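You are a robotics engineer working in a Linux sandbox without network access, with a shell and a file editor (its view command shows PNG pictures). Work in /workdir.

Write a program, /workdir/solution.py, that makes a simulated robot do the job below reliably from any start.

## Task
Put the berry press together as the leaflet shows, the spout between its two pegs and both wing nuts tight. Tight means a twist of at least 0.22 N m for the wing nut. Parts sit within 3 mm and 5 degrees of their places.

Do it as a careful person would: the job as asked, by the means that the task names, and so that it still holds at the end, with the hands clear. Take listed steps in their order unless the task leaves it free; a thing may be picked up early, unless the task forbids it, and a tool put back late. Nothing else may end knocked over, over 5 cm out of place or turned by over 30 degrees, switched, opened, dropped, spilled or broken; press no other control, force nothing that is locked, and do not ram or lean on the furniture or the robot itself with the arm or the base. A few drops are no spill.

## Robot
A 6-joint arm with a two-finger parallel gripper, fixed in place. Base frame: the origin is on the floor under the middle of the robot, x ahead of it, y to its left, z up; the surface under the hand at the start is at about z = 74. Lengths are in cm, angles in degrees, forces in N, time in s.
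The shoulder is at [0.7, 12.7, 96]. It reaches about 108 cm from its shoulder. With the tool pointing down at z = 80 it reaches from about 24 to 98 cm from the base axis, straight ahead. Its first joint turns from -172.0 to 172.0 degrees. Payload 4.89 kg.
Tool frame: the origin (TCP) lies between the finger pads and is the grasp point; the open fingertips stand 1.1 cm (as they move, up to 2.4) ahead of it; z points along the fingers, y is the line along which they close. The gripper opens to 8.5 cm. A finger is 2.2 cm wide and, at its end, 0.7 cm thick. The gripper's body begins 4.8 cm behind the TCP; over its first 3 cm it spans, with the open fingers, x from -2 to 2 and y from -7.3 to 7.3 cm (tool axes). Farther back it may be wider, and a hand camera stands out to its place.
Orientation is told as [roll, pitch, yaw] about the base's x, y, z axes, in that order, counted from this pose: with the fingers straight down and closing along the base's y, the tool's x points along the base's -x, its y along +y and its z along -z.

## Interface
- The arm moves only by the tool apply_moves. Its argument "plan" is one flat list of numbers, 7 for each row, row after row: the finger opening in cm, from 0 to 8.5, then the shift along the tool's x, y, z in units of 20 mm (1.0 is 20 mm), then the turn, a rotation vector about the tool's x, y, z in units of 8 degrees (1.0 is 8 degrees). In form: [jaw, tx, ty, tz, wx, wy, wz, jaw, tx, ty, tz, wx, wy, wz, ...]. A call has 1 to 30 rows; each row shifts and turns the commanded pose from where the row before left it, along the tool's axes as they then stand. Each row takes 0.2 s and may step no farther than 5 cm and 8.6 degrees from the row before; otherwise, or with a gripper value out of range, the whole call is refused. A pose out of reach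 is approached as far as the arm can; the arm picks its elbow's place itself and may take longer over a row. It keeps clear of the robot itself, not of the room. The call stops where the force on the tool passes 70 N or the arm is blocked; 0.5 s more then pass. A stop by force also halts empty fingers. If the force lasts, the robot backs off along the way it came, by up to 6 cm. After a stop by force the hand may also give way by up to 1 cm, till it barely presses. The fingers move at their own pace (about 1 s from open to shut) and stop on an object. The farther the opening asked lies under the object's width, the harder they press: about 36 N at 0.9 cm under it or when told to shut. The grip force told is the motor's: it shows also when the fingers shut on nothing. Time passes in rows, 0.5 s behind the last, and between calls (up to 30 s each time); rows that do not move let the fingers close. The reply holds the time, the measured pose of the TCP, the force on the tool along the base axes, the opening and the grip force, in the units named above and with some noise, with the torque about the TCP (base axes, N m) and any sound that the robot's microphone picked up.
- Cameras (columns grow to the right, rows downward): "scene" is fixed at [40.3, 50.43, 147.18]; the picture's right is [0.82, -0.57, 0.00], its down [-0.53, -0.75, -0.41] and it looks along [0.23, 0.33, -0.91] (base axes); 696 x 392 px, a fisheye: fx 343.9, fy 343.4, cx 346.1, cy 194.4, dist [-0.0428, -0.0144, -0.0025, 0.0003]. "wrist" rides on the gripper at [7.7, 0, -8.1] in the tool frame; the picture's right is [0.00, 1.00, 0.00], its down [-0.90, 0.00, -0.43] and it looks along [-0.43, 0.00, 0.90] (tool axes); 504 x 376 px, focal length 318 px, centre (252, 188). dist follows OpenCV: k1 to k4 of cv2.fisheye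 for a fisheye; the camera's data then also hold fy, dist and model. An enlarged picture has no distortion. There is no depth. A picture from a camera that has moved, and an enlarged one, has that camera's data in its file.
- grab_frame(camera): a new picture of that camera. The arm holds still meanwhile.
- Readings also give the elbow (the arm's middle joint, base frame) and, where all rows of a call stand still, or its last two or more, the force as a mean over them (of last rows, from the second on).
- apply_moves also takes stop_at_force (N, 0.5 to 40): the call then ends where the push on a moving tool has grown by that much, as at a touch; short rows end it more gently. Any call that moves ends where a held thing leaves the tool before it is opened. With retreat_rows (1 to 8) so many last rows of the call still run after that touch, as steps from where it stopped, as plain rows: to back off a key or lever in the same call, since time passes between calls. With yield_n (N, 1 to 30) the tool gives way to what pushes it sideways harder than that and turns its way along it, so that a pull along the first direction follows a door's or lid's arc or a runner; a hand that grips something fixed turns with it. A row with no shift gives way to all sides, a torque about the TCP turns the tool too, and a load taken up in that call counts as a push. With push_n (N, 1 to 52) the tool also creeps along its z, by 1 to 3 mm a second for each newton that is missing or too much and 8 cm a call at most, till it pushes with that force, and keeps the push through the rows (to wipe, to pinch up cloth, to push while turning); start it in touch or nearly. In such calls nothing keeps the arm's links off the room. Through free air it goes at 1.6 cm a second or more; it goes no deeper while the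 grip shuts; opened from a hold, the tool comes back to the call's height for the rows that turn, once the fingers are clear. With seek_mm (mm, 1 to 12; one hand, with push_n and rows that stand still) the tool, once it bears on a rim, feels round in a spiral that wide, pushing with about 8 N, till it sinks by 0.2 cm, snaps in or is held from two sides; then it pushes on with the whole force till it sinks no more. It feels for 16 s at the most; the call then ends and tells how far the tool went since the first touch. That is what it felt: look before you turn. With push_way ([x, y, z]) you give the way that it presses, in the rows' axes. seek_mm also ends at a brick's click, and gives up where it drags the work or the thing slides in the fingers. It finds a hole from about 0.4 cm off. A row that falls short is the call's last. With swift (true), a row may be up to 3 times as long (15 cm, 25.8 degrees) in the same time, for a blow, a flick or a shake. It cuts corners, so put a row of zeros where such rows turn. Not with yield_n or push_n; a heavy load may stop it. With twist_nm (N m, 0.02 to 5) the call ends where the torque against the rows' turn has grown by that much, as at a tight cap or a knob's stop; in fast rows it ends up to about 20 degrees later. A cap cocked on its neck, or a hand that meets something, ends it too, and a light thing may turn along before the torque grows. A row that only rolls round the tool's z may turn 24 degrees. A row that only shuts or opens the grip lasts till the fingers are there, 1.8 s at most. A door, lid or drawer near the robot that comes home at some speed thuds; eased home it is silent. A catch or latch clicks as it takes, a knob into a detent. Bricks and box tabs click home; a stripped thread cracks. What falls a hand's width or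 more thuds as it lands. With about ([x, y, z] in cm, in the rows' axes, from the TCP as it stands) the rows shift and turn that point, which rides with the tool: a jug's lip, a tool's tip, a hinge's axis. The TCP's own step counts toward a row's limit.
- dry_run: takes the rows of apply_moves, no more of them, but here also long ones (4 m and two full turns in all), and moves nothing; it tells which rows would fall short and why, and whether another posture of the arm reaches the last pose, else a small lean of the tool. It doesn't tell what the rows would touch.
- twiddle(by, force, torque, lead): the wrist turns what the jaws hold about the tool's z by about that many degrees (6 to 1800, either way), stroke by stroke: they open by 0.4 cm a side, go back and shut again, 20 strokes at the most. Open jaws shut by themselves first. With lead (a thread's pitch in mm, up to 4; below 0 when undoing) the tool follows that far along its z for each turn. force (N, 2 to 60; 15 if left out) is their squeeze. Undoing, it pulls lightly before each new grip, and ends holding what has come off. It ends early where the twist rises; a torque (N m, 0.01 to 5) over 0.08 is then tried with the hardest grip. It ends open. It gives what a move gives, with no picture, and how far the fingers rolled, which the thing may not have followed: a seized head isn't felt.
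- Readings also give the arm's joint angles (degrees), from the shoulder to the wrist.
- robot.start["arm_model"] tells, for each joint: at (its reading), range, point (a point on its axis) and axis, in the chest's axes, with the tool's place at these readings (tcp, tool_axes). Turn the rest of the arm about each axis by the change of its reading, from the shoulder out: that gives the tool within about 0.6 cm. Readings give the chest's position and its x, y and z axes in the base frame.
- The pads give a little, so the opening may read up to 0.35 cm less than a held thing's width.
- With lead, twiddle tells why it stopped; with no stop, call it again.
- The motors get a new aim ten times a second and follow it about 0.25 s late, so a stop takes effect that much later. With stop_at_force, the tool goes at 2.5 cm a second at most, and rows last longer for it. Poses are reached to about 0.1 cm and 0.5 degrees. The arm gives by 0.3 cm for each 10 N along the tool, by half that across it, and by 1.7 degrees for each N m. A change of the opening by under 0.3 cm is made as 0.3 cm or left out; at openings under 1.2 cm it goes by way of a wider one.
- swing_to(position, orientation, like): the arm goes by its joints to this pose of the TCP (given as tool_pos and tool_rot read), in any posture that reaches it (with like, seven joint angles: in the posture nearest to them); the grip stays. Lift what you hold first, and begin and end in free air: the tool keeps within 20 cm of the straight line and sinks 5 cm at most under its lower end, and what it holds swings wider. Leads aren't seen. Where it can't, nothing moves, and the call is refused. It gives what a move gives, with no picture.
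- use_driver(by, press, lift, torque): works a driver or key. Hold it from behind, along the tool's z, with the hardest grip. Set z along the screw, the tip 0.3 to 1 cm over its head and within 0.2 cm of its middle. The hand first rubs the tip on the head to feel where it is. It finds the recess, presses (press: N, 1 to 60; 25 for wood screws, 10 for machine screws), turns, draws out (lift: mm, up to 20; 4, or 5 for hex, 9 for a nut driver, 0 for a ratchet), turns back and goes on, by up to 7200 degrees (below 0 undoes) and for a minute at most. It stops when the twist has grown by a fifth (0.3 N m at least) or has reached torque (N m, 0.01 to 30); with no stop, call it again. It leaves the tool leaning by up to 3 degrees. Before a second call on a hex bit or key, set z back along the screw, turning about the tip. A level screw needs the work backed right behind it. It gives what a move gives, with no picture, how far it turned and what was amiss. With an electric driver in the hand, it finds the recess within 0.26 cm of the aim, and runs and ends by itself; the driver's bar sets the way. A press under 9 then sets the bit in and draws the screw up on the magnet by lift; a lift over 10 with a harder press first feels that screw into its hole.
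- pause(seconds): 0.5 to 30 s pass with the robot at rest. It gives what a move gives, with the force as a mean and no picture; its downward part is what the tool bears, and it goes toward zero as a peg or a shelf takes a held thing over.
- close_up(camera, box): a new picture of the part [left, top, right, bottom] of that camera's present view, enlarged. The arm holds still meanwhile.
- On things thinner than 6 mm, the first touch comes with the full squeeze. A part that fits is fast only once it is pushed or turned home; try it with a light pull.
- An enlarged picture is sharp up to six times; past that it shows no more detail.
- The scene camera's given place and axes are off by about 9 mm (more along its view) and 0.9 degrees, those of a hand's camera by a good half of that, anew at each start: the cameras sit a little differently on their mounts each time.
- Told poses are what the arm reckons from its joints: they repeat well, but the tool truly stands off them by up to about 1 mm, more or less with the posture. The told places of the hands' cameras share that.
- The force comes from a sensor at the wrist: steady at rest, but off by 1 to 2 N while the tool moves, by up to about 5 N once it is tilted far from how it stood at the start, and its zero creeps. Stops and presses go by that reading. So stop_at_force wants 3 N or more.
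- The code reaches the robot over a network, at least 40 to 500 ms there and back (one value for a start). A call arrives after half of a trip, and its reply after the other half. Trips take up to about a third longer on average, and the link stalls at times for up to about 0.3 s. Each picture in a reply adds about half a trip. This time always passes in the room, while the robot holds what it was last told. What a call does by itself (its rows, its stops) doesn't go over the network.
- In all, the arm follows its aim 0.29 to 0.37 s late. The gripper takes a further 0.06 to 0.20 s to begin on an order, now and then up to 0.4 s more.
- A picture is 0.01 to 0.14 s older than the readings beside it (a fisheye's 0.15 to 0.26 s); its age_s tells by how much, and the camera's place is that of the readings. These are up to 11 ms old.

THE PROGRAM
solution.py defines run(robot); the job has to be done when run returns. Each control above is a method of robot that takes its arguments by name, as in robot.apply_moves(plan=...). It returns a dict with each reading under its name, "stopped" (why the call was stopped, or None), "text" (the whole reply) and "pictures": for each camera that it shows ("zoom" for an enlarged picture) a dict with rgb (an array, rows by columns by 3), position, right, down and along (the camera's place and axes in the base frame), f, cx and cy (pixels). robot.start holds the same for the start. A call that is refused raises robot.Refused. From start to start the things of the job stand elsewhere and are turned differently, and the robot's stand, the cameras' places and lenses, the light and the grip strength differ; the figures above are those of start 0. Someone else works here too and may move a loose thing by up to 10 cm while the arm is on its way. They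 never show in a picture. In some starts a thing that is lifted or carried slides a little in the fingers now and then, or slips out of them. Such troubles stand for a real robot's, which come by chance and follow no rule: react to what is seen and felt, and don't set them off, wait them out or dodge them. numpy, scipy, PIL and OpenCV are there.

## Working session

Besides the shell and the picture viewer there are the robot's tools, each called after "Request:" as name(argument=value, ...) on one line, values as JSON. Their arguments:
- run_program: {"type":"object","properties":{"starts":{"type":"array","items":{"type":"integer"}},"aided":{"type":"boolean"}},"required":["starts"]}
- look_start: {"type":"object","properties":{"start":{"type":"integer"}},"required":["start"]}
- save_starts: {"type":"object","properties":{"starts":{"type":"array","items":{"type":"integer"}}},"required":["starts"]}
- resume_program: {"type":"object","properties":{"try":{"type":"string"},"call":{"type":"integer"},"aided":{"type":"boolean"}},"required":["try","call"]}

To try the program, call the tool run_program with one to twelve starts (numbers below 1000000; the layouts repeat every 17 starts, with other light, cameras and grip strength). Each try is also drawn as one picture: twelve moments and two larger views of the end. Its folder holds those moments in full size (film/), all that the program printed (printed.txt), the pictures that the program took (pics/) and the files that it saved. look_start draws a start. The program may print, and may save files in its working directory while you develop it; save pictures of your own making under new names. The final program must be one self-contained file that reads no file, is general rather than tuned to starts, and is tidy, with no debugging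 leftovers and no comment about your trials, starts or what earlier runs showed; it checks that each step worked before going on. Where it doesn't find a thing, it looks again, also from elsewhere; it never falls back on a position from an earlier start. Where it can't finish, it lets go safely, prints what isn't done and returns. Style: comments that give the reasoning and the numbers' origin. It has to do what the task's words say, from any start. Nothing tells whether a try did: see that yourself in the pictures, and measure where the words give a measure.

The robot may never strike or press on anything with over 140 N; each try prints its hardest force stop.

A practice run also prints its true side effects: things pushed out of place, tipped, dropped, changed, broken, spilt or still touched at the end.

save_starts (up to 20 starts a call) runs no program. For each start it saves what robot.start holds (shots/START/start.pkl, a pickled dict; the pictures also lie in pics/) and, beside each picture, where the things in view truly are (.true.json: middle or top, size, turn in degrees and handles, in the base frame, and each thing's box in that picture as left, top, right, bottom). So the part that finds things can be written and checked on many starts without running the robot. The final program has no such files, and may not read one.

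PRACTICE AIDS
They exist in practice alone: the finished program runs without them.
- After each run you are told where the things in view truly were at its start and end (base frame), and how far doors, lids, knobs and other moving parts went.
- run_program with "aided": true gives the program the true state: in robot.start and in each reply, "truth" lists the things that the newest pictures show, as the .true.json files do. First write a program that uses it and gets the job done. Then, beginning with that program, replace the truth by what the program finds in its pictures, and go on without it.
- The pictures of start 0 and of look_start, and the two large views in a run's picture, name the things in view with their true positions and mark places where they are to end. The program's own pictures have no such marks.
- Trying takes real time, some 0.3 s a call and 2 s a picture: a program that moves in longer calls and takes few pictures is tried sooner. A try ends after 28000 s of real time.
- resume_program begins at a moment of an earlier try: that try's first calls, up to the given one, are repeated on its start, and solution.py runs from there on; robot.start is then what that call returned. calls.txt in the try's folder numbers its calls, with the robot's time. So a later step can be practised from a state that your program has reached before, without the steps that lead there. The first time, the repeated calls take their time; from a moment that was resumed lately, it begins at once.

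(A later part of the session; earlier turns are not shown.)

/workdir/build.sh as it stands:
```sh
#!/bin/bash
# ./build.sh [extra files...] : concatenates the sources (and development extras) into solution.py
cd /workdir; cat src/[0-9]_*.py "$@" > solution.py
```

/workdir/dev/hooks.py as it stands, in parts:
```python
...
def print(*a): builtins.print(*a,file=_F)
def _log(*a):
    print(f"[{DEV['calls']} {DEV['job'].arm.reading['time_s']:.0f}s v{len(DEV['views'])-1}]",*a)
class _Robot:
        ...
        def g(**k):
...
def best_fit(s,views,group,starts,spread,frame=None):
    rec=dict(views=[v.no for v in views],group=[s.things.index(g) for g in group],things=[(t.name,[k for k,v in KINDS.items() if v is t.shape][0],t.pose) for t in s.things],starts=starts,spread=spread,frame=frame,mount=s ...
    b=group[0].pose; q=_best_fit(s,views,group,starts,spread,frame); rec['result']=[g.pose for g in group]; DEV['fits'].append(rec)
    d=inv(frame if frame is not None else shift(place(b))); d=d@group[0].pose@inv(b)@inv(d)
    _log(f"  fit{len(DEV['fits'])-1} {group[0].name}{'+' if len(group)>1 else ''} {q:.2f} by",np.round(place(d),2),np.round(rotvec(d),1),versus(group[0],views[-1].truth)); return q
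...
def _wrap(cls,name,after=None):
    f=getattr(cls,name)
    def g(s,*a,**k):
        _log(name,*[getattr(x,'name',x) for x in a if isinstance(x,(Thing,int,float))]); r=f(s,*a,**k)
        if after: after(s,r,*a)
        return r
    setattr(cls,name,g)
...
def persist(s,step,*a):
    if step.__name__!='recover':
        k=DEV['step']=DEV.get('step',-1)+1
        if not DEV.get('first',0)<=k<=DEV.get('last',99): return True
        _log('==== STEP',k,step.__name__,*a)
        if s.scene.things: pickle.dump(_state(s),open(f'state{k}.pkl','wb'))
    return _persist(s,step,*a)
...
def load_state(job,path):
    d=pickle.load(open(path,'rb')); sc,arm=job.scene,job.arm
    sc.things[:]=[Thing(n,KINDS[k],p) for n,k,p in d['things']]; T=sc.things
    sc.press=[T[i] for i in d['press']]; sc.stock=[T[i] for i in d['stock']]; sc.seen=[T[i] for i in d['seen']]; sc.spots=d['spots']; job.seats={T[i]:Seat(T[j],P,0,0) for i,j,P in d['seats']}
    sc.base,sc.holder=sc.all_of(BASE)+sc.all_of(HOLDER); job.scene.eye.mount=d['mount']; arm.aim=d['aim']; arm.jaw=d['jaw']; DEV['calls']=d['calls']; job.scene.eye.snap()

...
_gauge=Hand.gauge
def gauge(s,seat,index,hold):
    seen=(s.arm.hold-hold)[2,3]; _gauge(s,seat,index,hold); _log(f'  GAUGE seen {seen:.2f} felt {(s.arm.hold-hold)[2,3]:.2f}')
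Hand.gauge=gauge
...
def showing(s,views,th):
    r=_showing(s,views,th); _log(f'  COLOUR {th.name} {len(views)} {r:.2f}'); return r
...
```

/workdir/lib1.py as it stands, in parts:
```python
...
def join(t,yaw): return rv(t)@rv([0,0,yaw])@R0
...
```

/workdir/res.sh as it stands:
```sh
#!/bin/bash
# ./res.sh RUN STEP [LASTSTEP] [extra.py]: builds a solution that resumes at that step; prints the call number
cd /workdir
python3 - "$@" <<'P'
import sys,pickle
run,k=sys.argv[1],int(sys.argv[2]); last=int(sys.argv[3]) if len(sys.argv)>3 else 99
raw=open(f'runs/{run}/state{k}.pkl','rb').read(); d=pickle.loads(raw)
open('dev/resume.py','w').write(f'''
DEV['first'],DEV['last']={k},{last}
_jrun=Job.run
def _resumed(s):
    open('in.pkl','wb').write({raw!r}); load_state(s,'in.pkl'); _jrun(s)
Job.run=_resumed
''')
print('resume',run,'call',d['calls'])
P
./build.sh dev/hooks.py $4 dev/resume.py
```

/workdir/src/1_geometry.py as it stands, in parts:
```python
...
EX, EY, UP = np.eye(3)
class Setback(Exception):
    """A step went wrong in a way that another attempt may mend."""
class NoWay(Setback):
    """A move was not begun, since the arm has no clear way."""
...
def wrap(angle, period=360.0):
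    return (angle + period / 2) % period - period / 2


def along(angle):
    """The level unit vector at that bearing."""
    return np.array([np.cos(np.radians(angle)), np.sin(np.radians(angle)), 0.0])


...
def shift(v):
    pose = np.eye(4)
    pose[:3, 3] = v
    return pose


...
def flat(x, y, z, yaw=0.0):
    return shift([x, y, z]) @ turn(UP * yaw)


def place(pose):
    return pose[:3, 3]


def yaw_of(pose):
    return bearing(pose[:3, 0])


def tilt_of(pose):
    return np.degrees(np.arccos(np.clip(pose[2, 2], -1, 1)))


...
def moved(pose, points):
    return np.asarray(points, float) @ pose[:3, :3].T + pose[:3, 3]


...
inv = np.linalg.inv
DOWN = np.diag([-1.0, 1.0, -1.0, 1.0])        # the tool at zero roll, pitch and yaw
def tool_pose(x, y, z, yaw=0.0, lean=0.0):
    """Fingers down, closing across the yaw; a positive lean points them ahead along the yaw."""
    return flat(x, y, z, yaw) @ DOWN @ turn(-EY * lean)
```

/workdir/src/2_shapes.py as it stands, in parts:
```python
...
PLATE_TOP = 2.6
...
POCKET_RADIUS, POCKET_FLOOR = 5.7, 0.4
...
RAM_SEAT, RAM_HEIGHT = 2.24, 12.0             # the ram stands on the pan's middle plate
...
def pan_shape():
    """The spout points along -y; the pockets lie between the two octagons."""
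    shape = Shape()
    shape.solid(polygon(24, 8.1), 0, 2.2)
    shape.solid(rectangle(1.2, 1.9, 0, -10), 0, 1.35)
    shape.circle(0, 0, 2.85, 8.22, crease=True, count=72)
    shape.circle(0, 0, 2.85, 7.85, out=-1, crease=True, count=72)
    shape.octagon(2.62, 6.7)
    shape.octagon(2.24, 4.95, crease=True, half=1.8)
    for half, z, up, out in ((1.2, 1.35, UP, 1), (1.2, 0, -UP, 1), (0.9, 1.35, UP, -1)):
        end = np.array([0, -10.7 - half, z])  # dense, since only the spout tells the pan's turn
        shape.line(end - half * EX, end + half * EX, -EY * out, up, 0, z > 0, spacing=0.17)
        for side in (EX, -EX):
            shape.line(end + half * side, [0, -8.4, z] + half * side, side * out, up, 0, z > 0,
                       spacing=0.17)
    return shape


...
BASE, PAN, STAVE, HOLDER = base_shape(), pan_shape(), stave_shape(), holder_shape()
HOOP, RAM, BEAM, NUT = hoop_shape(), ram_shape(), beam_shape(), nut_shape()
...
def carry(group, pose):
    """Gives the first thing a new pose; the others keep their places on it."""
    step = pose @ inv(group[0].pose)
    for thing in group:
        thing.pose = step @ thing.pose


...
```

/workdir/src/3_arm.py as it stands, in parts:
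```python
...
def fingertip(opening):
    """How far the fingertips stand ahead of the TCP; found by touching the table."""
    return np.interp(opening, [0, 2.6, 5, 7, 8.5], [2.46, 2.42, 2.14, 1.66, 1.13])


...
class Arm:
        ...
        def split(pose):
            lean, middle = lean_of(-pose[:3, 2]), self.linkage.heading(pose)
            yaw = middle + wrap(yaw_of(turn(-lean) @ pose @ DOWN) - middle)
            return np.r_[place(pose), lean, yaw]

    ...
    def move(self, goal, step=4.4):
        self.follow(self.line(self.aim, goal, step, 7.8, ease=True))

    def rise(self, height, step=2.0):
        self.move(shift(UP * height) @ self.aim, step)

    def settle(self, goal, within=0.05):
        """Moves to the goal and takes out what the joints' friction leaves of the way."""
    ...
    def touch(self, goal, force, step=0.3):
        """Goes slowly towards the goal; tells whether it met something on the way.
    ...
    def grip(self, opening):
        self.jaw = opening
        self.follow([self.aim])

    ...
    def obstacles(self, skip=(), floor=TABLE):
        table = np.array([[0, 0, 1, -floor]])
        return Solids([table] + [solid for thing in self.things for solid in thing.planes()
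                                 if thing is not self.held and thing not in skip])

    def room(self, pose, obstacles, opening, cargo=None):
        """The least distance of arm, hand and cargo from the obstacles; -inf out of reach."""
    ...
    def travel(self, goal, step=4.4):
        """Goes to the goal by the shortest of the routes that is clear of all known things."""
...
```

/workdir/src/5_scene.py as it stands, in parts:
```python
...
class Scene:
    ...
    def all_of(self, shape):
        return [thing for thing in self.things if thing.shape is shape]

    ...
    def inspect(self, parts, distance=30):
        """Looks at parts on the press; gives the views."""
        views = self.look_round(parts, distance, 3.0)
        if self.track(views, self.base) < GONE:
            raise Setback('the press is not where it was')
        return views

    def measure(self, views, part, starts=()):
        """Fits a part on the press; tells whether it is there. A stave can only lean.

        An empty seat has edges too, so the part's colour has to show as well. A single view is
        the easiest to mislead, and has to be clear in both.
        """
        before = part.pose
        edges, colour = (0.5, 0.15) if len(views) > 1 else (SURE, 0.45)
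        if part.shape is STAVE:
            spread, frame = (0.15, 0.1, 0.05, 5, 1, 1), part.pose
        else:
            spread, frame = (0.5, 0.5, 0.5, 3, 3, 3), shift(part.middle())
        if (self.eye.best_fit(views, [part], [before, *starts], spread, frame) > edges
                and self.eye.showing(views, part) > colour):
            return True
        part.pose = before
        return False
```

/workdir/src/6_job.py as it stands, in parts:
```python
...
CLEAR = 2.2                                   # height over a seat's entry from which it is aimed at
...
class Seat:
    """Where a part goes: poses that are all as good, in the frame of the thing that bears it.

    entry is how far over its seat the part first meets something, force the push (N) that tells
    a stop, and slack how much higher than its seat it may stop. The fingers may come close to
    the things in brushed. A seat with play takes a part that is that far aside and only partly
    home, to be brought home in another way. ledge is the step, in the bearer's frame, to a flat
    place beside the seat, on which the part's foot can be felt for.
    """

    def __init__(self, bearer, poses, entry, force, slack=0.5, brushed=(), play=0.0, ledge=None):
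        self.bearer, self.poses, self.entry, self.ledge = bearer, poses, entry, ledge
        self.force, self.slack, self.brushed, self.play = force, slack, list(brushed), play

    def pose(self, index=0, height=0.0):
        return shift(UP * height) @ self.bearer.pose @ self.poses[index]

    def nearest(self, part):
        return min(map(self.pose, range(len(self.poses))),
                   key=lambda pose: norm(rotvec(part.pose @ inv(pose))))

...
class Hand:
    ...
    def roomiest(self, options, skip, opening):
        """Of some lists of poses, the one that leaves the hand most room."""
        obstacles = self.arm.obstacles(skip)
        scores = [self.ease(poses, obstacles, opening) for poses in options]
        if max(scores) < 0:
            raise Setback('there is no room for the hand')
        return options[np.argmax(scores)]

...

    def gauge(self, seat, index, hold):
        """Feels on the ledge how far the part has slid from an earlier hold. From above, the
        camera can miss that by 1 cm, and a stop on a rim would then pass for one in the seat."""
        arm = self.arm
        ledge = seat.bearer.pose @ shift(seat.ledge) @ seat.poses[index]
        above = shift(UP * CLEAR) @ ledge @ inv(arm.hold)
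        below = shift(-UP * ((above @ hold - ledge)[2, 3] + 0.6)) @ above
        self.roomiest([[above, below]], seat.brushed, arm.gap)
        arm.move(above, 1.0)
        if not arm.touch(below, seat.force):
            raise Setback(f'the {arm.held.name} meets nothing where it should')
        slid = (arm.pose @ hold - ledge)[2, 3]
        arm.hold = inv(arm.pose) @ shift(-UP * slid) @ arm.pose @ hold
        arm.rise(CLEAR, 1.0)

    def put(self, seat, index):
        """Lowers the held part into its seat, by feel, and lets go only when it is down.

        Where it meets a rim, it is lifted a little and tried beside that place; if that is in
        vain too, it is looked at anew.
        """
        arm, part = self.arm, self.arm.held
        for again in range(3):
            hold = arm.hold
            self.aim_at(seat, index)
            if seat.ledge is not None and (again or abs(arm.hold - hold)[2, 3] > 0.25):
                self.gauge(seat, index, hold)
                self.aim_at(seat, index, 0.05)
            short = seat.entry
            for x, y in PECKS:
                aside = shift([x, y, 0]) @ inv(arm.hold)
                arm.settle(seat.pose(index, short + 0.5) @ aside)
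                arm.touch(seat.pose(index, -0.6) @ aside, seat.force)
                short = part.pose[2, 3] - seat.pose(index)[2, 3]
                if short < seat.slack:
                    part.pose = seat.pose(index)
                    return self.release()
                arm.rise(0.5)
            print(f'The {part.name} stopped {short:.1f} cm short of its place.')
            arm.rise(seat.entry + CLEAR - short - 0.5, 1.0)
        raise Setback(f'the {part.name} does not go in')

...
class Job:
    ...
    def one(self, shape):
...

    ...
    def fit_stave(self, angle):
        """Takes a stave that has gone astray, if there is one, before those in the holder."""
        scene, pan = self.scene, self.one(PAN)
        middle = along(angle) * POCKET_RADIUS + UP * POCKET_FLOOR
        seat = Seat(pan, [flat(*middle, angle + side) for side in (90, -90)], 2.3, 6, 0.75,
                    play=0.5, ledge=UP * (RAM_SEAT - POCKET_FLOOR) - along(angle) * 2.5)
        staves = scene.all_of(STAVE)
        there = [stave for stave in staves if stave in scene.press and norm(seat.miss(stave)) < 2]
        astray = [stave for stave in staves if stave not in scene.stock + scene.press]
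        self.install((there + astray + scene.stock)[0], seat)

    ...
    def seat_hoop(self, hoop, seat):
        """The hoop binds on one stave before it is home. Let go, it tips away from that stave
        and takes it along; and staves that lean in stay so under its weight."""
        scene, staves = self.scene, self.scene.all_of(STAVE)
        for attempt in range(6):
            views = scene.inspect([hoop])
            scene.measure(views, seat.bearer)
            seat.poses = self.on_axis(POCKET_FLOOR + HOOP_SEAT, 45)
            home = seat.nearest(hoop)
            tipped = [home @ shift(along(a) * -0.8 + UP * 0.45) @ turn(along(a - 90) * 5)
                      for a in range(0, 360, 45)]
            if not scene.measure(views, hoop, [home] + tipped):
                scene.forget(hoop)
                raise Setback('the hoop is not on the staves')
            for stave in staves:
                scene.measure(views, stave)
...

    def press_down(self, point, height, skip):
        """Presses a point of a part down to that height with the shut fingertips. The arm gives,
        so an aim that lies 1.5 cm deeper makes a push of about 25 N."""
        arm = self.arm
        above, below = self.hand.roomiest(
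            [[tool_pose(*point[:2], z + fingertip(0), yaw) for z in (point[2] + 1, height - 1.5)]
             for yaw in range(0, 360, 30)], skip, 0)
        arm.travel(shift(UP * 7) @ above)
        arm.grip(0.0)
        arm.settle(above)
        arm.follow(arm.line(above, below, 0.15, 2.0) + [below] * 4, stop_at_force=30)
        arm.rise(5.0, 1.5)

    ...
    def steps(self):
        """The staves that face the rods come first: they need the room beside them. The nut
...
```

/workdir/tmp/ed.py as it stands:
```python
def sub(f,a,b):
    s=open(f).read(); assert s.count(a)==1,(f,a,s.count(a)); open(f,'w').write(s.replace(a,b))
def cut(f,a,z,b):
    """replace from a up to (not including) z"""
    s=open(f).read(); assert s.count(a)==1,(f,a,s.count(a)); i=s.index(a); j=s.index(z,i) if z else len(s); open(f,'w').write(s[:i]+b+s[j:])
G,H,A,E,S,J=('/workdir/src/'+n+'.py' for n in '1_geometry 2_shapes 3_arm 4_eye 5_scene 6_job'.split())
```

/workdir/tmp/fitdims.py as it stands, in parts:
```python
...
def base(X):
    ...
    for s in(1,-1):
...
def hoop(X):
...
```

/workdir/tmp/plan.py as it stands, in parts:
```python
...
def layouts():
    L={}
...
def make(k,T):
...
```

```bash
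cd /workdir; for s in 4 12; do awk '/STEP 19/{f=1} f' runs/079_start$s/dev.txt | grep -vE "COLOUR" | head -21 | sed -E 's/^\[[^]]*\] +//; s/ +/ /g' | cut -c1-420; done; cat > tmp/t_r2.py <<'EOF'
import os; os.makedirs('/workdir/tmp/sm',exist_ok=True); os.chdir('/workdir/tmp/sm')
exec(open('/workdir/tmp/plan.py').read().split("if __name__")[0]); L=layouts(); exec(open('/workdir/dev/hooks.py').read())
P=builtins.print
for s in sys.argv[1:]:
  for k in (10,11,12,13,19):
    job=make(12,L[12]); load_state(job,f'/workdir/runs/{s}/state{k}.pkl'); sc=job.scene; pan=job.one(PAN)
    P(s,k,'pan yaw %.1f'%wrap(yaw_of(pan.pose)-yaw_of(sc.base.pose)),*['(%.2f %.2f %.2f)'%tuple(place(inv(job.seats[t].nearest(t))@t.pose)) for t in sc.all_of(STAVE)])
EOF
python3 tmp/t_r2.py 079_start4 079_start12
```

```text
==== STEP 19 review
inspect 38
fit136 base 0.79 by [ 0.05 0.05 -0.02] [0. 0. 0.] err(0.05,0.05,-0.01 w-0.1 t0.0/0)
TRUE beam(0.15,-0.05,-0.03 w0 t0) hoop(-0.05,-0.15,0.06 w0 t0) nut(0.05,-0.04,-0.05 w-0 t0) nut(0.05,-0.07,-0.15 w-0 t0) pan(-0.05,-0.25,-0.01 w0 t0) ram(-0.05,-0.15,-0.03 w-0 t0) s0(0.05,-0.25,0.0 t0) s135(-0.19,0.22,0.0 t0) s180(0.05,0.26,0.0 t0) s225(0.17,0.29,0.0 t0) s270(0.25,-0.04,0.0 t0) s315(0.17,-0.28,0.0 t1) s45(-0.19,-0.21,0.0 t0) s90(-0.25,-0.04,0.0 t0)
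fit137 pan 0.86 by [-0.03 -0.01 -0.01] [ 0.2 -0.1 -0.1] err(-0.02,0.01,0.07 w-0.2 t0.3/0)
fit138 stave 0.92 by [-0.05 0. 0. ] [ 0.6 -0.1 0. ] err(0.18,0.08,0.03 w0.0 t0.6/0)
fit139 stave 0.85 by [-0.08 0.01 -0. ] [ 1. -0.2 0.1] err(0.03,-0.02,0.07 w0.1 t0.6/0)
fit140 stave 0.64 by [ 0.01 -0. -0. ] [0. 0. 0.] err(0.34,0.14,0.06 w-0.0 t0.5/0)
Setback: a stave is 0.38 cm and 0 degrees off.
recover
AROUND [('beam', 59.5, -38.6, 91.9, 90.0, 0), ('hoop', 59.4, -38.4, 87.2, 0.0, 0), ('nut', 59.5, -48.9, 94.2, 14.0, 0), ('pan', 57.5, -38.4, 78.0, -90.0, 0), ('ram', 59.4, -38.4, 84.8, 122.0, 0), ('stave', 53.6, -38.4, 82.5, 90.0, 0), ('stave', 55.2, -42.4, 82.5, -47.0, 1), ('stave', 59.3, -44.2, 82.5, 0.0, 0), ('stave', 59.3, -32.7, 82.5, 180.0, 0), ('stave', 63.3, -42.5, 82.5, -135.0, 0), ('stave', 63.3, -34.4, 82.
locate base
fit141 base 0.76 by [ 0. -0.01 -0.01] [ 0. -0. -0.] err(0.06,0.04,-0.02 w-0.1 t0.0/0)
inspect 38
fit142 base 0.76 by [0. 0.01 0.01] [ 0. -0. 0.] err(0.06,0.05,-0.02 w-0.1 t0.0/0)
TRUE beam(0.15,-0.06,-0.02 w0 t0) hoop(-0.05,-0.16,0.07 w0 t0) nut(0.05,-0.05,-0.04 w0 t0) nut(0.05,-0.07,-0.14 w0 t0) pan(-0.05,-0.26,-0.00 w0 t0) ram(-0.05,-0.16,-0.02 w0 t0) s0(0.05,-0.25,0.0 t0) s135(-0.19,0.23,0.0 t0) s180(0.05,0.27,0.0 t0) s225(0.18,0.29,0.0 t0) s270(0.26,-0.05,0.0 t0) s315(0.17,-0.29,0.0 t1) s45(-0.19,-0.21,0.0 t0) s90(-0.26,-0.04,0.0 t0)
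fit143 pan 0.82 by [ 0. -0. -0.01] [-0.2 -0.1 0. ] err(-0.01,0.01,0.05 w-0.2 t0.5/0)
fit144 stave 0.89 by [ 0.01 0. -0. ] [0.2 0. 0. ] err(0.17,0.10,0.03 w0.0 t0.7/0)
fit145 stave 0.81 by [-0.04 -0.01 0. ] [-0. -0.1 -0. ] err(-0.02,-0.02,0.07 w0.0 t0.7/0)
fit146 stave 0.57 by [ 0.01 -0. -0. ] [0.3 0. 0. ] err(0.37,0.14,0.06 w-0.0 t0.8/0)
Setback: a stave is 0.41 cm and 1 degrees off.
==== STEP 19 review
inspect 38
fit272 base 0.80 by [0.04 0.02 0.01] [ 0. -0. 0.1] err(0.02,0.02,-0.06 w-0.0 t0.0/0)
TRUE beam(-0.08,-0.12,0.02 w0 t0) hoop(0.02,-0.22,0.01 w1 t0) nut(0.02,-0.02,0.00 w-0 t0) nut(0.02,-0.02,0.00 w-0 t0) pan(0.02,-0.22,0.04 w0 t0) ram(-0.08,-0.22,0.02 w-0 t0) s0(0.02,-0.22,0.1 t0) s135(-0.21,0.14,0.1 t0) s180(-0.02,0.22,0.1 t0) s225(0.17,0.24,0.1 t0) s270(0.22,0.02,0.1 t0) s315(0.19,-0.07,0.1 t0) s45(-0.11,-0.09,0.1 t0) s90(-0.22,-0.02,0.1 t0)
fit273 pan 0.89 by [-0.06 -0. -0.01] [-0. 0.3 -0.1] err(-0.05,0.04,0.06 w0.5 t0.2/0)
fit274 stave 0.89 by [ 0.04 0.01 -0. ] [-0.8 0.2 0. ] err(0.35,0.06,0.01 w-0.4 t0.2/0)
Setback: a stave is 0.36 cm and 0 degrees off.
recover
AROUND [('beam', 64.4, -13.4, 91.9, 90.0, 0), ('hoop', 64.3, -13.5, 87.1, -44.0, 0), ('pan', 62.5, -13.5, 78.0, -90.0, 0), ('ram', 64.3, -13.4, 84.8, -97.0, 0), ('stave', 60.3, -17.6, 82.5, 136.0, 0), ('stave', 64.3, -19.2, 82.5, -179.0, 0), ('stave', 64.3, -7.8, 82.5, -178.0, 0), ('stave', 68.3, -9.5, 82.5, 136.0, 0), ('stave', 68.4, -17.5, 82.5, -134.0, 0), ('stave', 70.0, -13.5, 82.5, -89.0, 0)]
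locate base
fit275 base 0.80 by [ 0.02 -0.01 -0. ] [-0. -0. 0.1] err(0.04,0.00,-0.06 w0.1 t0.0/0)
inspect 38
fit276 base 0.84 by [-0.01 0.02 0.01] [ 0. 0. -0.1] err(0.03,0.02,-0.06 w-0.0 t0.0/0)
TRUE beam(-0.08,-0.13,0.02 w0 t0) hoop(0.02,-0.23,0.01 w1 t0) nut(0.02,-0.03,-0.00 w0 t0) nut(0.02,-0.03,-0.00 w0 t0) pan(0.02,-0.23,0.04 w0 t0) ram(-0.08,-0.23,0.02 w0 t0) s0(0.02,-0.23,0.1 t0) s135(-0.22,0.15,0.1 t0) s180(-0.02,0.23,0.1 t0) s225(0.17,0.25,0.1 t0) s270(0.23,0.02,0.1 t0) s315(0.20,-0.08,0.1 t0) s45(-0.12,-0.11,0.1 t0) s90(-0.23,-0.02,0.1 t0)
fit277 pan 0.89 by [ 0. 0. -0.03] [0.2 0.1 0. ] err(-0.04,0.05,0.03 w0.5 t0.1/0)
fit278 stave 0.92 by [ 0.01 0. -0. ] [-0. 0. 0.] err(0.37,0.07,0.02 w-0.4 t0.2/0)
Setback: a stave is 0.35 cm and 0 degrees off.
recover
AROUND [('beam', 64.4, -13.4, 91.9, 90.0, 0), ('hoop', 64.3, -13.5, 87.1, -44.0, 0), ('pan', 62.5, -13.5, 78.0, -90.0, 0), ('ram', 64.3, -13.4, 84.8, -97.0, 0), ('stave', 60.3, -17.6, 82.5, 136.0, 0), ('stave', 64.3, -19.2, 82.5, -179.0, 0), ('stave', 64.3, -7.8, 82.5, -178.0, 0), ('stave', 68.3, -9.5, 82.5, 136.0, 0), ('stave', 68.4, -17.5, 82.5, -134.0, 0), ('stave', 70.0, -13.5, 82.5, -89.0, 0)]
locate base
fit279 base 0.78 by [-0. -0.01 0. ] [ 0. -0. 0.1] err(0.03,0.01,-0.05 w0.1 t0.0/0)
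079_start4 10 pan yaw 0.1 (0.00 -0.00 -0.00) (0.00 -0.00 0.00) (0.01 -0.00 -0.00) (-0.00 -0.00 -0.00) (-0.01 -0.00 0.00) (-0.01 0.01 0.00) (0.00 -0.01 0.00) (-0.01 0.00 0.00)
079_start4 11 pan yaw 0.1 (0.02 0.00 -0.00) (0.00 0.00 -0.00) (0.02 -0.01 -0.00) (0.04 -0.01 -0.01) (0.03 -0.01 -0.00) (0.01 0.02 -0.00) (-0.01 -0.00 -0.00) (-0.02 0.01 -0.00)
079_start4 12 pan yaw -0.1 (-0.17 0.06 -0.04) (0.13 -0.05 0.03) (0.03 -0.27 -0.02) (0.26 -0.23 -0.04) (-0.09 -0.16 0.01) (-0.08 0.23 0.03) (-0.22 -0.18 -0.01) (0.02 0.27 0.01)
079_start4 13 pan yaw -0.1 (-0.17 0.06 -0.04) (0.13 -0.05 0.03) (0.03 -0.27 -0.02) (0.26 -0.23 -0.04) (-0.09 -0.16 0.01) (-0.08 0.23 0.03) (-0.22 -0.18 -0.01) (0.02 0.27 0.01)
079_start4 19 pan yaw -0.1 (-0.17 0.06 -0.04) (0.13 -0.05 0.03) (0.03 -0.27 -0.02) (0.26 -0.23 -0.04) (-0.09 -0.16 0.01) (-0.08 0.23 0.03) (-0.22 -0.18 -0.01) (0.02 0.27 0.01)
079_start12 10 pan yaw 0.4 (-0.03 0.00 -0.00) (-0.08 0.00 -0.00) (0.02 -0.01 -0.00) (-0.00 0.00 -0.00) (0.01 0.01 -0.00) (0.01 -0.01 0.00) (-0.00 0.01 -0.00) (-0.02 -0.00 -0.00)
079_start12 11 pan yaw 0.4 (-0.02 -0.00 -0.00) (-0.07 0.01 -0.01) (0.04 -0.01 -0.00) (0.02 0.00 -0.00) (-0.01 0.01 -0.00) (-0.02 -0.01 -0.00) (-0.04 0.01 -0.00) (-0.03 -0.01 -0.00)
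079_start12 12 pan yaw 0.5 (0.22 -0.01 -0.06) (0.03 -0.01 -0.01) (0.04 -0.18 -0.07) (0.03 -0.11 -0.07) (0.05 0.18 -0.03) (0.01 -0.10 -0.00) (0.06 0.16 -0.05) (-0.03 0.16 -0.01)
079_start12 13 pan yaw 0.5 (0.22 -0.01 -0.06) (0.03 -0.01 -0.01) (0.04 -0.18 -0.07) (0.03 -0.11 -0.07) (0.05 0.18 -0.03) (0.01 -0.10 -0.00) (0.06 0.16 -0.05) (-0.03 0.16 -0.01)
079_start12 19 pan yaw 0.5 (0.22 -0.01 -0.06) (0.03 -0.01 -0.01) (0.04 -0.18 -0.07) (0.03 -0.11 -0.07) (0.05 0.18 -0.03) (0.01 -0.10 -0.00) (0.06 0.16 -0.05) (-0.03 0.16 -0.01)
```

```bash
cd /workdir; cat > ps.sh <<'EOF'
#!/bin/bash
# pan and hoop truth through a run
for d in "$@"; do echo -n "$d: "; awk '/STEP 1 /,/STEP 14 /' /workdir/runs/$d/dev.txt | grep -E "TRUE|press_down|spread|Setback|STEP 1[0-9]" | grep -oE "hoop\([^)]*\)|pan\([^)]*\)|ram\([^)]*\)|press_down|spread|STEP 1[0-9]|Setback" | sed -E 's/press_down/P/; s/spread/S/; s/,[-0-9.]+ w.*\)/)/; s/0\././g; s/STEP /|/; s/hoop/h/; s/pan/p/; s/ram/r/' | tr '\n' ' '; echo; done
EOF
chmod +x ps.sh; ./ps.sh 079_start{4,12,14,15,34,48,49}
```

```text
079_start4: p(.04,-.02) |10 p(.03,-.02) |11 h(-.57,-.23) p(-.07,-.23) P S h(-.08,-.01) p(-.07,-.21) |12 h(-.06,-.03) p(-.06,-.23) r(-.06,-.13) |13 h(-.06,-.07) p(-.06,-.27) r(-.06,-.17) |14 
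079_start12: p(.03,.01) |10 p(.02,.01) |11 h(.50,-.58) p(-.00,-.28) P S h(.11,-.29) p(.01,-.29) S h(.02,-.18) p(.02,-.28) S h(.01,-.29) p(.01,-.29) S h(-.09,-.28) p(.00,-.28) P S h(.02,-.19) p(.02,-.29) S Setback h(.01,-.10) p(.01,-.20) S h(-.08,-.08) p(.02,-.18) S h(-.09,-.08) p(.01,-.18) S h(-.10,-.09) p(-.00,-.19) S h(.00,-.09) p(-.00,-.19) |12 h(.01,-.10) p(.01,-.20) r(.11,-.10) h(.01,-.08) p(.01,-.18) r(-.09,-.18) |13 Setback h(.01,-.11) p(.01,-.21) r(-.09,-.21) |14 
079_start14: p(-.08,-.07) Setback |10 p(-.08,-.06) |11 h(.43,.62) p(-.13,-.27) P S h(-.15,.19) p(-.15,-.27) P S h(-.17,.21) p(-.17,-.26) P S h(-.08,-.03) p(-.15,-.29) |12 h(-.06,-.03) p(-.13,-.28) r(-.21,-.03) h(-.08,-.03) p(-.15,-.28) r(-.15,-.25) |13 Setback h(-.08,-.02) p(-.15,-.27) r(-.15,-.23) |14 
079_start15: p(-.08,-.21) |10 p(-.08,-.21) |11 Setback h(-.51,.25) p(-.08,-.21) P S h(.00,.05) p(-.07,-.20) |12 h(-.00,.04) p(-.07,-.21) r(-.00,-.10) |13 h(-.07,-.01) p(-.07,-.19) r(-.00,-.08) |14 
079_start34: p(.02,-.07) |10 p(-.08,-.02) |11 h(.63,-.66) p(-.08,.01) P S h(-.09,-.39) p(-.09,-.00) P S h(.06,-.10) p(-.08,.01) |12 h(.07,-.10) p(-.08,.01) r(-.01,-.17) h(.07,-.10) p(-.07,.00) r(.00,-.03) |13 h(.07,-.09) p(-.07,.01) r(-.00,-.02) |14 
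079_start48: Setback Setback p(-.10,.00) Setback |10 p(-.11,-.02) |11 h(-1.17,-.00) p(-.11,.03) P S h(-.18,.11) p(-.10,-.00) P S h(-.15,.14) p(-.07,.03) |12 Setback h(-.16,.12) p(-.09,.01) r(-.09,-.10) h(-.19,.12) p(-.11,.01) r(-.12,.05) |13 h(-.17,.12) p(-.09,.01) r(-.09,.05) |14 
079_start49: p(-.01,-.18) |10 p(-.01,-.16) |11 h(.28,-.83) p(-.01,-.16) S h(-.07,-.19) p(-.00,-.02) |12 h(-.07,-.07) p(-.00,.10) r(.00,-.00) |13 Setback h(-.07,-.20) p(-.00,-.02) r(-.00,-.13) |14 
```

```bash
cd /workdir; sed -n 1,30p src/2_shapes.py; sed -n '/^def tool_pose/,/^$/p;/^def carry/,/^$/p;/^def at/,/^$/p' src/1_geometry.py src/2_shapes.py
```

```text
# ---------------------------------------------------------------------------------------------
# Shapes. All sizes were measured on the parts, from many pictures, to about 0.2 mm.
# Each shape has its origin in the middle of its foot.
# ---------------------------------------------------------------------------------------------

PLATE_TOP = 2.6
ROD_X, ROD_TOP = 10.4, 21.6
PEGS = [(s * x, y) for s in (1, -1) for x, y in ((6.15, 6.15), (7.12, -4.99), (1.7, -8.94))]
POCKET_RADIUS, POCKET_FLOOR = 5.7, 0.4
STAVE_LENGTH = 11.0
HOLDER_SLOTS = [flat(x, y, 0.8, 90) for x in (-7.5, -2.5, 2.5, 7.5) for y in (-3.4, 3.4)]
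HOOP_SEAT = 9.0                               # the hoop's foot over the staves' feet
RAM_SEAT, RAM_HEIGHT = 2.24, 12.0             # the ram stands on the pan's middle plate
BEAM_SEAT, BEAM_HEIGHT = PLATE_TOP + RAM_SEAT + RAM_HEIGHT, 2.2
HUB_WIDTH = 2.16                              # of a nut, as the fingers read it
WING = [(1.05, 0.29), (2.055, 0.66), (2.474, 2.075), (1.784, 2.45), (0.9, 1.35)]


def polygon(sides, apothem, x=0.0, y=0.0):
    """Corners of a regular polygon that has a flat towards +x."""
    radius = apothem / np.cos(np.pi / sides)
    return [[x, y] + radius * along((k + 0.5) * 360 / sides)[:2] for k in range(sides)]


def rectangle(half_x, half_y, x=0.0, y=0.0):
    return [(x + half_x * i, y + half_y * j) for i, j in ((1, -1), (1, 1), (-1, 1), (-1, -1))]


class Shape:
    """A part as convex solids (for collisions and hidden lines) and as points on its edges.
def at(point, pose):
    """The same orientation at another place."""
    return shift(point - place(pose)) @ pose

def tool_pose(x, y, z, yaw=0.0, lean=0.0):
    """Fingers down, closing across the yaw; a positive lean points them ahead along the yaw."""
    return flat(x, y, z, yaw) @ DOWN @ turn(-EY * lean)

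def carry(group, pose):
    """Gives the first thing a new pose; the others keep their places on it."""
    step = pose @ inv(group[0].pose)
    for thing in group:
        thing.pose = step @ thing.pose
```

```bash
cd /workdir/tmp && cat > e82.py <<'EOF'
from ed import *
sub(H,'POCKET_RADIUS, POCKET_FLOOR = 5.7, 0.4\n','POCKET_RADIUS, POCKET_FLOOR, SPOUT_END = 5.7, 0.4, 11.9\n')
sub(H,"end = np.array([0, -10.7 - half, z])  # dense, since only the spout tells the pan's turn","end = np.array([0, 1.2 - half - SPOUT_END, z])     # dense: only the spout tells the turn")
sub(S,'''        if (self.eye.best_fit(views, [part], [before, *starts], spread, frame) > edges
                and self.eye.showing(views, part) > colour):
            return True
        part.pose = before
        return False
''','''        there = (self.eye.best_fit(views, [part], [before, *starts], spread, frame) > edges
                 and self.eye.showing(views, part) > colour)
        part.pose, after = before, part.pose
        if there:                             # the staves go where their pockets go
            carry([part] + [other for other in self.press
                            if part.shape is PAN and other.shape is STAVE], after)
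        return there
''')
sub(J,"raise Setback('there is no room for the hand')","raise NoWay('there is no room for the hand')")
sub(J,'''ledge is the step, in the bearer's frame, to a flat
    place beside the seat, on which the part's foot can be felt for.
    """

    def __init__(self, bearer, poses, entry, force, slack=0.5, brushed=(), play=0.0, ledge=None):
        self.bearer, self.poses, self.entry, self.ledge = bearer, poses, entry, ledge
''','''ledges are poses of the part on a flat place
    near the seat, where its foot can be felt for.
    """

    def __init__(self, bearer, poses, entry, force, slack=0.5, brushed=(), play=0.0, ledges=()):
        self.bearer, self.poses, self.entry, self.ledges = bearer, poses, entry, ledges
''')
cut(J,'    def gauge(self','    def put(self','''    def gauge(self, seat, hold):
        """Feels on a ledge how far the part has slid from an earlier hold. From above, the
        camera can miss that by 1 cm, and a stop on a rim would then pass for one in the seat."""
        arm = self.arm
        deepest = (arm.pose @ (hold - arm.hold))[2, 3] + 0.6      # if it hasn't slid at all
        ledges = [seat.bearer.pose @ ledge for ledge in seat.ledges]
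        above, below = self.roomiest([[shift(UP * z) @ ledge @ inv(arm.hold)
                                       for z in (CLEAR, -deepest)] for ledge in ledges], [], arm.gap)
        arm.travel(above, 2.0)
        if not arm.touch(below, seat.force):
            raise Setback(f'the {arm.held.name} meets nothing where it should')
        slid = (arm.pose - below)[2, 3] - 0.6
        arm.hold = inv(arm.pose) @ shift(-UP * slid) @ arm.pose @ hold
        arm.rise(CLEAR, 1.0)

''')
sub(J,'''            if seat.ledge is not None and (again or abs(arm.hold - hold)[2, 3] > 0.25):
                self.gauge(seat, index, hold)
''','''            if seat.ledges and (again or abs(arm.hold - hold)[2, 3] > 0.25):
                self.gauge(seat, hold)
''')
sub(J,'''        seat = Seat(pan, [flat(*middle, angle + side) for side in (90, -90)], 2.3, 6, 0.75,
                    play=0.5, ledge=UP * (RAM_SEAT - POCKET_FLOOR) - along(angle) * 2.5)
''','''        seat = Seat(pan, [flat(*middle, angle + side) for side in (90, -90)], 2.3, 6, 0.75,
                    play=0.5, ledges=[flat(0, 0, RAM_SEAT, yaw) for yaw in range(0, 360, 45)])
''')
sub(J,'''        for attempt in range(6):
            views = scene.inspect([hoop])
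            scene.measure(views, seat.bearer)
''','''        for attempt in range(7):
            views = scene.inspect([hoop])
            if scene.measure(views, seat.bearer) and self.push_pan_back(0.1 + 0.03 * attempt):
                continue
''')
cut(J,'    def press_down(self','        arm.travel(shift(UP * 7)','''    def push_pan_back(self, allowed):
        """Towards its spout the pegs give the pan nearly 3 mm of play, and the hoop's push can
        take it there. The shut fingertips, 1.1 cm from middle to edge, then push the spout's end
        back to its place. Tells whether they did."""
        arm, base, pan = self.arm, self.scene.base, self.one(PAN)
        if place(inv(base.pose) @ pan.pose)[1] > -allowed:
            return False
        ends = moved(base.pose, [[0, -SPOUT_END - off, PLATE_TOP + 0.6] for off in (1, 0)])
        options = [[tool_pose(*end, yaw_of(base.pose) + 90, lean) @ shift([1.1, 0, -fingertip(0)])
                    for end in ends] for lean in (0, 15)]
        with suppress(NoWay):                 # the pan is within its 3 mm as it is
            beside, home = self.hand.roomiest(options, [pan], 0)
            arm.travel(shift(UP * 14) @ beside)
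            arm.grip(0.0)
            arm.travel(beside, 2.0)
            arm.touch(home, 25, 0.15)
            arm.settle(home)
            arm.move(beside, 1.0)
            return True
        return False

    def press_down(self, point, height, skip):
        """Presses a point of a part down to that height with the shut fingertips. The arm gives,
        so an aim that lies 1.5 cm deeper makes a push of about 25 N."""
        arm = self.arm
        above, below = self.hand.roomiest(
            [[tool_pose(*point[:2], z, yaw, lean) @ shift(-UP * fingertip(0))
              for z in (point[2] + 1, height - 1.5)]
             for lean in (0, 6, -6) for yaw in range(0, 360, 30)], skip, 0)
''')
EOF
python3 e82.py; cd ..; sed -i 's/def gauge(s,seat,index,hold)/def gauge(s,seat,hold)/; s/_gauge(s,seat,index,hold)/_gauge(s,seat,hold)/' dev/hooks.py; cat >> dev/hooks.py <<'EOF'
_wrap(Job,'push_pan_back',lambda s,r,*a:_log('  PUSHED' if r else '  pan ok',np.round(place(inv(s.scene.base.pose)@s.one(PAN).pose),2)))
EOF
cat > tmp/t_room.py <<'EOF'
# feasibility of press_down, push_pan_back and gauge on all layouts
exec(open('/workdir/tmp/plan.py').read().split("if __name__")[0]); L=layouts()
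def one(k):
    job=make(k,L[k]); arm=job.arm; sc=job.scene; out=[]
    aim=job.hand.aim_at
    def aim_at(seat,i,slide=2.5):
        if seat.ledges and slide>1: arm.hold=inv(arm.pose)@shift(-UP*.9)@arm.pose@arm.hold
        aim(seat,i,slide)
    job.hand.aim_at=aim_at; g=job.hand.gauge; t=arm.touch
    def gauge(seat,hold):
        arm.touch=lambda *a:(t(shift(UP*.6)@a[0],*a[1:]),True)[1]
        try: g(seat,hold)
        finally: arm.touch=t
    job.hand.gauge=gauge; rm=job.hand.roomiest
    def roomiest(o,skip,op):
        r=rm(o,skip,op); ob=arm.obstacles(skip); out.append('%.1f/%.0f'%(min(arm.room(p,ob,op) for p in r),tilt_of(r[0]@DOWN))); return r
    job.hand.roomiest=roomiest
    for s in job.steps()[1:12]: job.persist(*s[1:])
    out.append('|push'); out.append(str(job.push_pan_back(-1))); hoop=job.one(HOOP); sc.inspect([hoop]); out.append('|')
    for a in range(0,360,45):
        for r in (6.8,):
            p=moved(hoop.pose,along(a)*r+UP*2.3)
            try: job.press_down(p+UP*.8,p[2],[hoop]+sc.all_of(STAVE))
            except Setback as e: out.append(f'{a}:{e}')
    return f'{k} '+' '.join(out)
import multiprocessing as mp
for r in mp.Pool(4).imap(one,sorted(L)): print(r,flush=True)
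EOF
nproc; time python3 tmp/t_room.py
```

```text
2
0 3.1/15 1.9/15 1.4/0 2.4/0 1.4/0 1.4/0 1.4/0 1.9/0 |push 1.9/15 True | 2.1/0 1.0/0 0.1/6 1.1/0 5.2/0 2.6/0 0.1/6 1.1/0
1 3.1/15 1.9/15 1.4/0 2.4/0 2.0/15 1.4/0 1.4/0 1.9/0 |push 1.9/15 True | 2.2/0 6.6/0 2.2/0 0.2/6 2.2/0 6.6/0 2.2/0 0.2/6
2 3.1/15 1.9/15 1.4/0 2.4/0 1.4/0 1.4/0 1.4/0 1.9/0 |push 1.9/15 True | 0.1/6 1.1/0 2.1/0 1.0/0 0.1/6 1.1/0 5.2/0 2.6/0
3 3.1/15 1.9/15 1.4/0 2.4/0 1.4/0 1.4/0 1.4/0 1.9/0 |push 1.9/15 True | 1.1/0 2.1/0 1.0/0 0.1/6 1.1/0 5.2/0 2.6/0 0.1/6
4 3.1/15 1.9/15 1.4/0 1.8/15 2.0/15 1.4/0 1.4/0 1.9/0 |push 1.9/15 True | 2.2/0 6.6/0 2.2/0 0.2/6 2.2/0 6.6/0 2.2/0 0.2/6
5 3.1/15 1.9/15 1.4/0 2.4/0 1.4/0 1.4/0 1.4/0 1.9/0 |push 1.9/15 True | 1.1/0 2.1/0 1.0/0 0.1/6 1.1/0 5.2/0 2.6/0 0.1/6
6 3.1/15 1.9/15 1.4/0 2.4/0 1.4/0 1.4/0 1.4/0 1.9/0 |push 1.9/15 True | 0.1/6 1.1/0 2.1/0 1.0/0 0.1/6 1.1/0 5.2/0 2.6/0
7 3.1/15 1.9/15 1.4/0 2.4/0 1.4/0 1.4/0 1.4/0 1.9/0 |push 1.9/15 True | 0.1/6 1.1/0 2.1/0 1.0/0 0.1/6 1.1/0 5.2/0 2.6/0
8 3.1/15 1.9/15 1.4/0 2.4/0 1.4/0 1.4/0 1.4/0 1.9/0 |push 1.9/15 True | 0.1/6 1.1/0 2.1/0 1.0/0 0.1/6 1.1/0 5.2/0 2.6/0
9 3.1/15 1.9/15 1.4/0 2.4/0 2.0/15 1.4/0 1.4/0 1.9/0 |push 1.9/15 True | 0.2/6 2.2/0 6.6/0 2.2/0 0.2/6 2.2/0 6.6/0 2.2/0
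10 3.1/15 1.9/15 1.4/0 2.4/0 2.0/15 1.4/0 1.4/0 1.9/0 |push 1.9/15 True | 0.1/6 1.1/0 2.1/0 1.0/0 0.1/6 1.1/0 5.2/0 2.6/0
11 3.1/15 1.9/15 1.4/0 2.4/0 1.4/0 1.4/0 1.4/0 1.9/0 |push 1.9/15 True | 0.1/6 1.1/0 2.1/0 1.0/0 0.1/6 1.1/0 5.2/0 2.6/0
12 3.1/15 1.9/15 1.4/0 2.4/0 1.4/0 1.4/0 1.4/0 1.9/0 |push 1.9/15 True | 2.2/0 6.6/0 2.2/0 0.2/6 2.2/0 6.6/0 2.2/0 0.2/6
13 3.1/15 1.9/15 1.4/0 2.4/0 2.0/15 1.4/0 1.4/0 1.9/0 |push 1.9/15 True | 0.1/6 1.1/0 2.1/0 1.0/0 0.1/6 1.1/0 5.2/0 2.6/0
14 3.1/15 1.9/15 1.4/0 2.4/0 1.4/0 1.4/0 1.4/0 1.9/0 |push 1.9/15 True | 2.1/0 1.0/0 0.1/6 1.1/0 5.2/0 2.6/0 0.1/6 1.1/0
15 3.1/15 1.9/15 1.4/0 2.4/0 1.4/0 1.4/0 1.4/0 1.9/0 |push 1.9/15 True | 0.1/6 1.1/0 2.1/0 1.0/0 0.1/6 1.1/0 5.2/0 2.6/0
16 3.1/15 1.9/15 1.4/0 2.4/0 1.4/0 1.4/0 1.4/0 1.9/0 |push 1.9/15 True | 0.1/6 1.1/0 2.1/0 1.0/0 0.1/6 1.1/0 5.2/0 2.6/0
real	1m31.878s
user	2m44.808s
sys	0m2.212s
```

```bash
cd /workdir; sed -i 's/for lean in (0, 6, -6) for yaw/for lean in (0, 6, -6, 12, -12) for yaw/' src/6_job.py; ./build.sh dev/hooks.py && python3 tmp/smoke.py; awk 'length>100{print FILENAME": "FNR}' src/*.py; ./res.sh 079_start14 11 12
```

```text
smoke ok 5520
src/6_job.py: 235
resume 079_start14 call 381
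```

Request:
resume_program(try="079_start14", call=381, aided=true)

```text
start 14: the program ran to its end; ended at 968 s after 163 calls; force stops 0; side effects: none; picture: runs/080_start14/film.png
truly, at the start (base frame, cm): juice pan middle [95.8, 27.5, 75.4], turned -43.0 degrees; press stave middle [36.8, 51.5, 80.3], turned 60.0 degrees; press stave middle [41.1, 49.0, 80.3], turned 60.0 degrees; press stave middle [45.5, 46.5, 80.3], turned 60.0 degrees; press stave middle [49.8, 44.1, 80.3], turned 60.0 degrees; press stave middle [40.2, 57.4, 80.3], turned 60.0 degrees; press stave middle [44.5, 54.9, 80.3], turned 60.0 degrees; press stave middle [48.9, 52.4, 80.3], turned 60.0 degrees; press stave middle [53.2, 50.0, 80.3], turned 60.0 degrees; basket hoop middle [61.6, 62.8, 75.1], turned 153.0 degrees; press ram middle [45.7, 76.7, 80.0], turned -116.0 degrees; press beam middle [98.1, 11.2, 75.1], turned 47.0 degrees; wing nut middle [108.5, 5.1, 75.2], turned -55.0 degrees; berry press base middle [69.3, 36.1, 84.8], turned -45.0 degrees
truly, at the end (base frame, cm): juice pan middle [68.0, 34.8, 78.0], turned -45.0 degrees; press stave middle [65.3, 32.0, 82.5], turned 135.0 degrees; press stave middle [63.6, 36.1, 82.5], turned 90.0 degrees; press stave middle [75.0, 36.2, 82.5], turned -90.0 degrees; press stave middle [65.2, 40.2, 82.5], turned 45.0 degrees; press stave middle [69.4, 30.4, 82.5], turned 0.0 degrees; press stave middle [69.3, 41.8, 82.5], turned 180.0 degrees; press stave middle [73.4, 40.1, 82.5], turned -45.0 degrees; press stave middle [73.4, 32.1, 82.5], turned 45.0 degrees; basket hoop middle [69.2, 36.1, 87.2], turned 90.0 degrees; press ram middle [69.4, 36.1, 84.8], turned -160.0 degrees; press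 beam middle [98.1, 11.2, 75.1], turned 47.0 degrees; berry press base middle [69.3, 36.1, 84.8], turned -45.0 degrees; leaflet middle [94.4, 60.1, 87.3], turned -45.0 degrees; stave holder middle [45.0, 50.7, 75.4], turned -30.0 degrees
```

```bash
cd /workdir; grep -E "TRUE|PUSHED|pan ok|press_down|spread|Setback|  > |fit.* pan" runs/080_start14/dev.txt | sed -E 's/ s0\(.*//; s/ +/ /g' | cut -c1-170
```

```text
[403 721s v5] fit4 pan 0.93 by [ 0. -0.02 0.01] [ 0. -0. 0.] err(0.11,-0.01,0.06 w0.3 t0.2/0)
[406 723s v7] fit7 pan 0.94 by [0. 0. 0.] [-0. 0. 0.] err(0.11,-0.01,0.07 w0.3 t0.2/0)
[409 727s v7] > stopped in row 11: FORCE [73.49, 40.4, 90.58] [0.4, 1.2, -2.4] -0.08 1.33
[410 730s v7] > stopped in row 4: FORCE [73.55, 40.39, 90.47] [0.8, 1.4, -1.7] -0.08 1.33
[422 749s v10] TRUE hoop(-0.71,-0.09,0.60 w-0 t5) pan(0.00,-0.27,0.03 w1 t0)
[422 749s v10] fit9 pan 0.61 by [-0.12 -0.16 0.02] [-0.1 -0.1 0.2] err(0.09,0.05,0.07 w-0.5 t0.2/0)
[432 766s v10] PUSHED [ 0.02 -0.17 2.7 ]
[442 784s v13] TRUE hoop(-0.29,0.20,0.50 w1 t4) pan(-0.07,-0.05,0.03 w-0 t0)
[442 784s v13] fit11 pan 0.70 by [0.13 0.17 0.03] [-0.1 0.1 -0.3] err(0.11,0.01,0.10 w0.2 t0.2/0)
[442 784s v13] pan ok [-0.01 0.04 2.73]
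[442 784s v13] press_down 88.37847962403887
[451 806s v13] spread
[502 894s v16] TRUE hoop(-0.17,-0.09,0.09 w-0 t0) pan(-0.10,-0.05,0.02 w-0 t0)
[502 894s v16] fit22 pan 0.74 by [-0. -0.01 0. ] [-0.1 0.1 -0.1] err(0.13,-0.00,0.12 w0.1 t0.2/0)
[502 894s v16] pan ok [-0. 0.03 2.73]
[524 934s v21] fit36 pan 0.82 by [-0.02 0.01 0. ] [ 0. 0. -0.1] err(0.10,0.01,0.12 w0.0 t0.2/0)
[530 946s v21] > stopped in row 6: FORCE [69.48, 36.09, 89.6] [2.0, 1.3, -0.1] 0.0 3.15
[542 966s v24] TRUE hoop(-0.15,-0.09,0.09 w-0 t0) pan(-0.08,-0.06,0.02 w-0 t0) ram(-0.00,0.05,0.00 w-0 t0)
[542 966s v24] TRUE hoop(-0.15,-0.09,0.09 w-0 t0) pan(-0.08,-0.06,0.02 w-0 t0) ram(-0.00,0.05,0.00 w-0 t0)
```

```bash
cd /workdir/tmp && cat > e83.py <<'EOF'
from ed import *
sub(J,'''        ledges = [seat.bearer.pose @ ledge for ledge in seat.ledges]
        above, below = self.roomiest([[shift(UP * z) @ ledge @ inv(arm.hold)
                                       for z in (CLEAR, -deepest)] for ledge in ledges], [], arm.gap)
''','''        options = [[shift(UP * z) @ seat.bearer.pose @ ledge @ inv(arm.hold)
                    for z in (CLEAR, -deepest)] for ledge in seat.ledges]
        above, below = self.roomiest(options, [], arm.gap)
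''')
EOF
python3 e83.py; cd ..; ./build.sh dev/hooks.py && python3 tmp/smoke.py; awk 'length>100{print FILENAME": "FNR}' src/*.py; mkdir -p bak/081; cp src/* bak/081/
```

```text
smoke ok 5520
```

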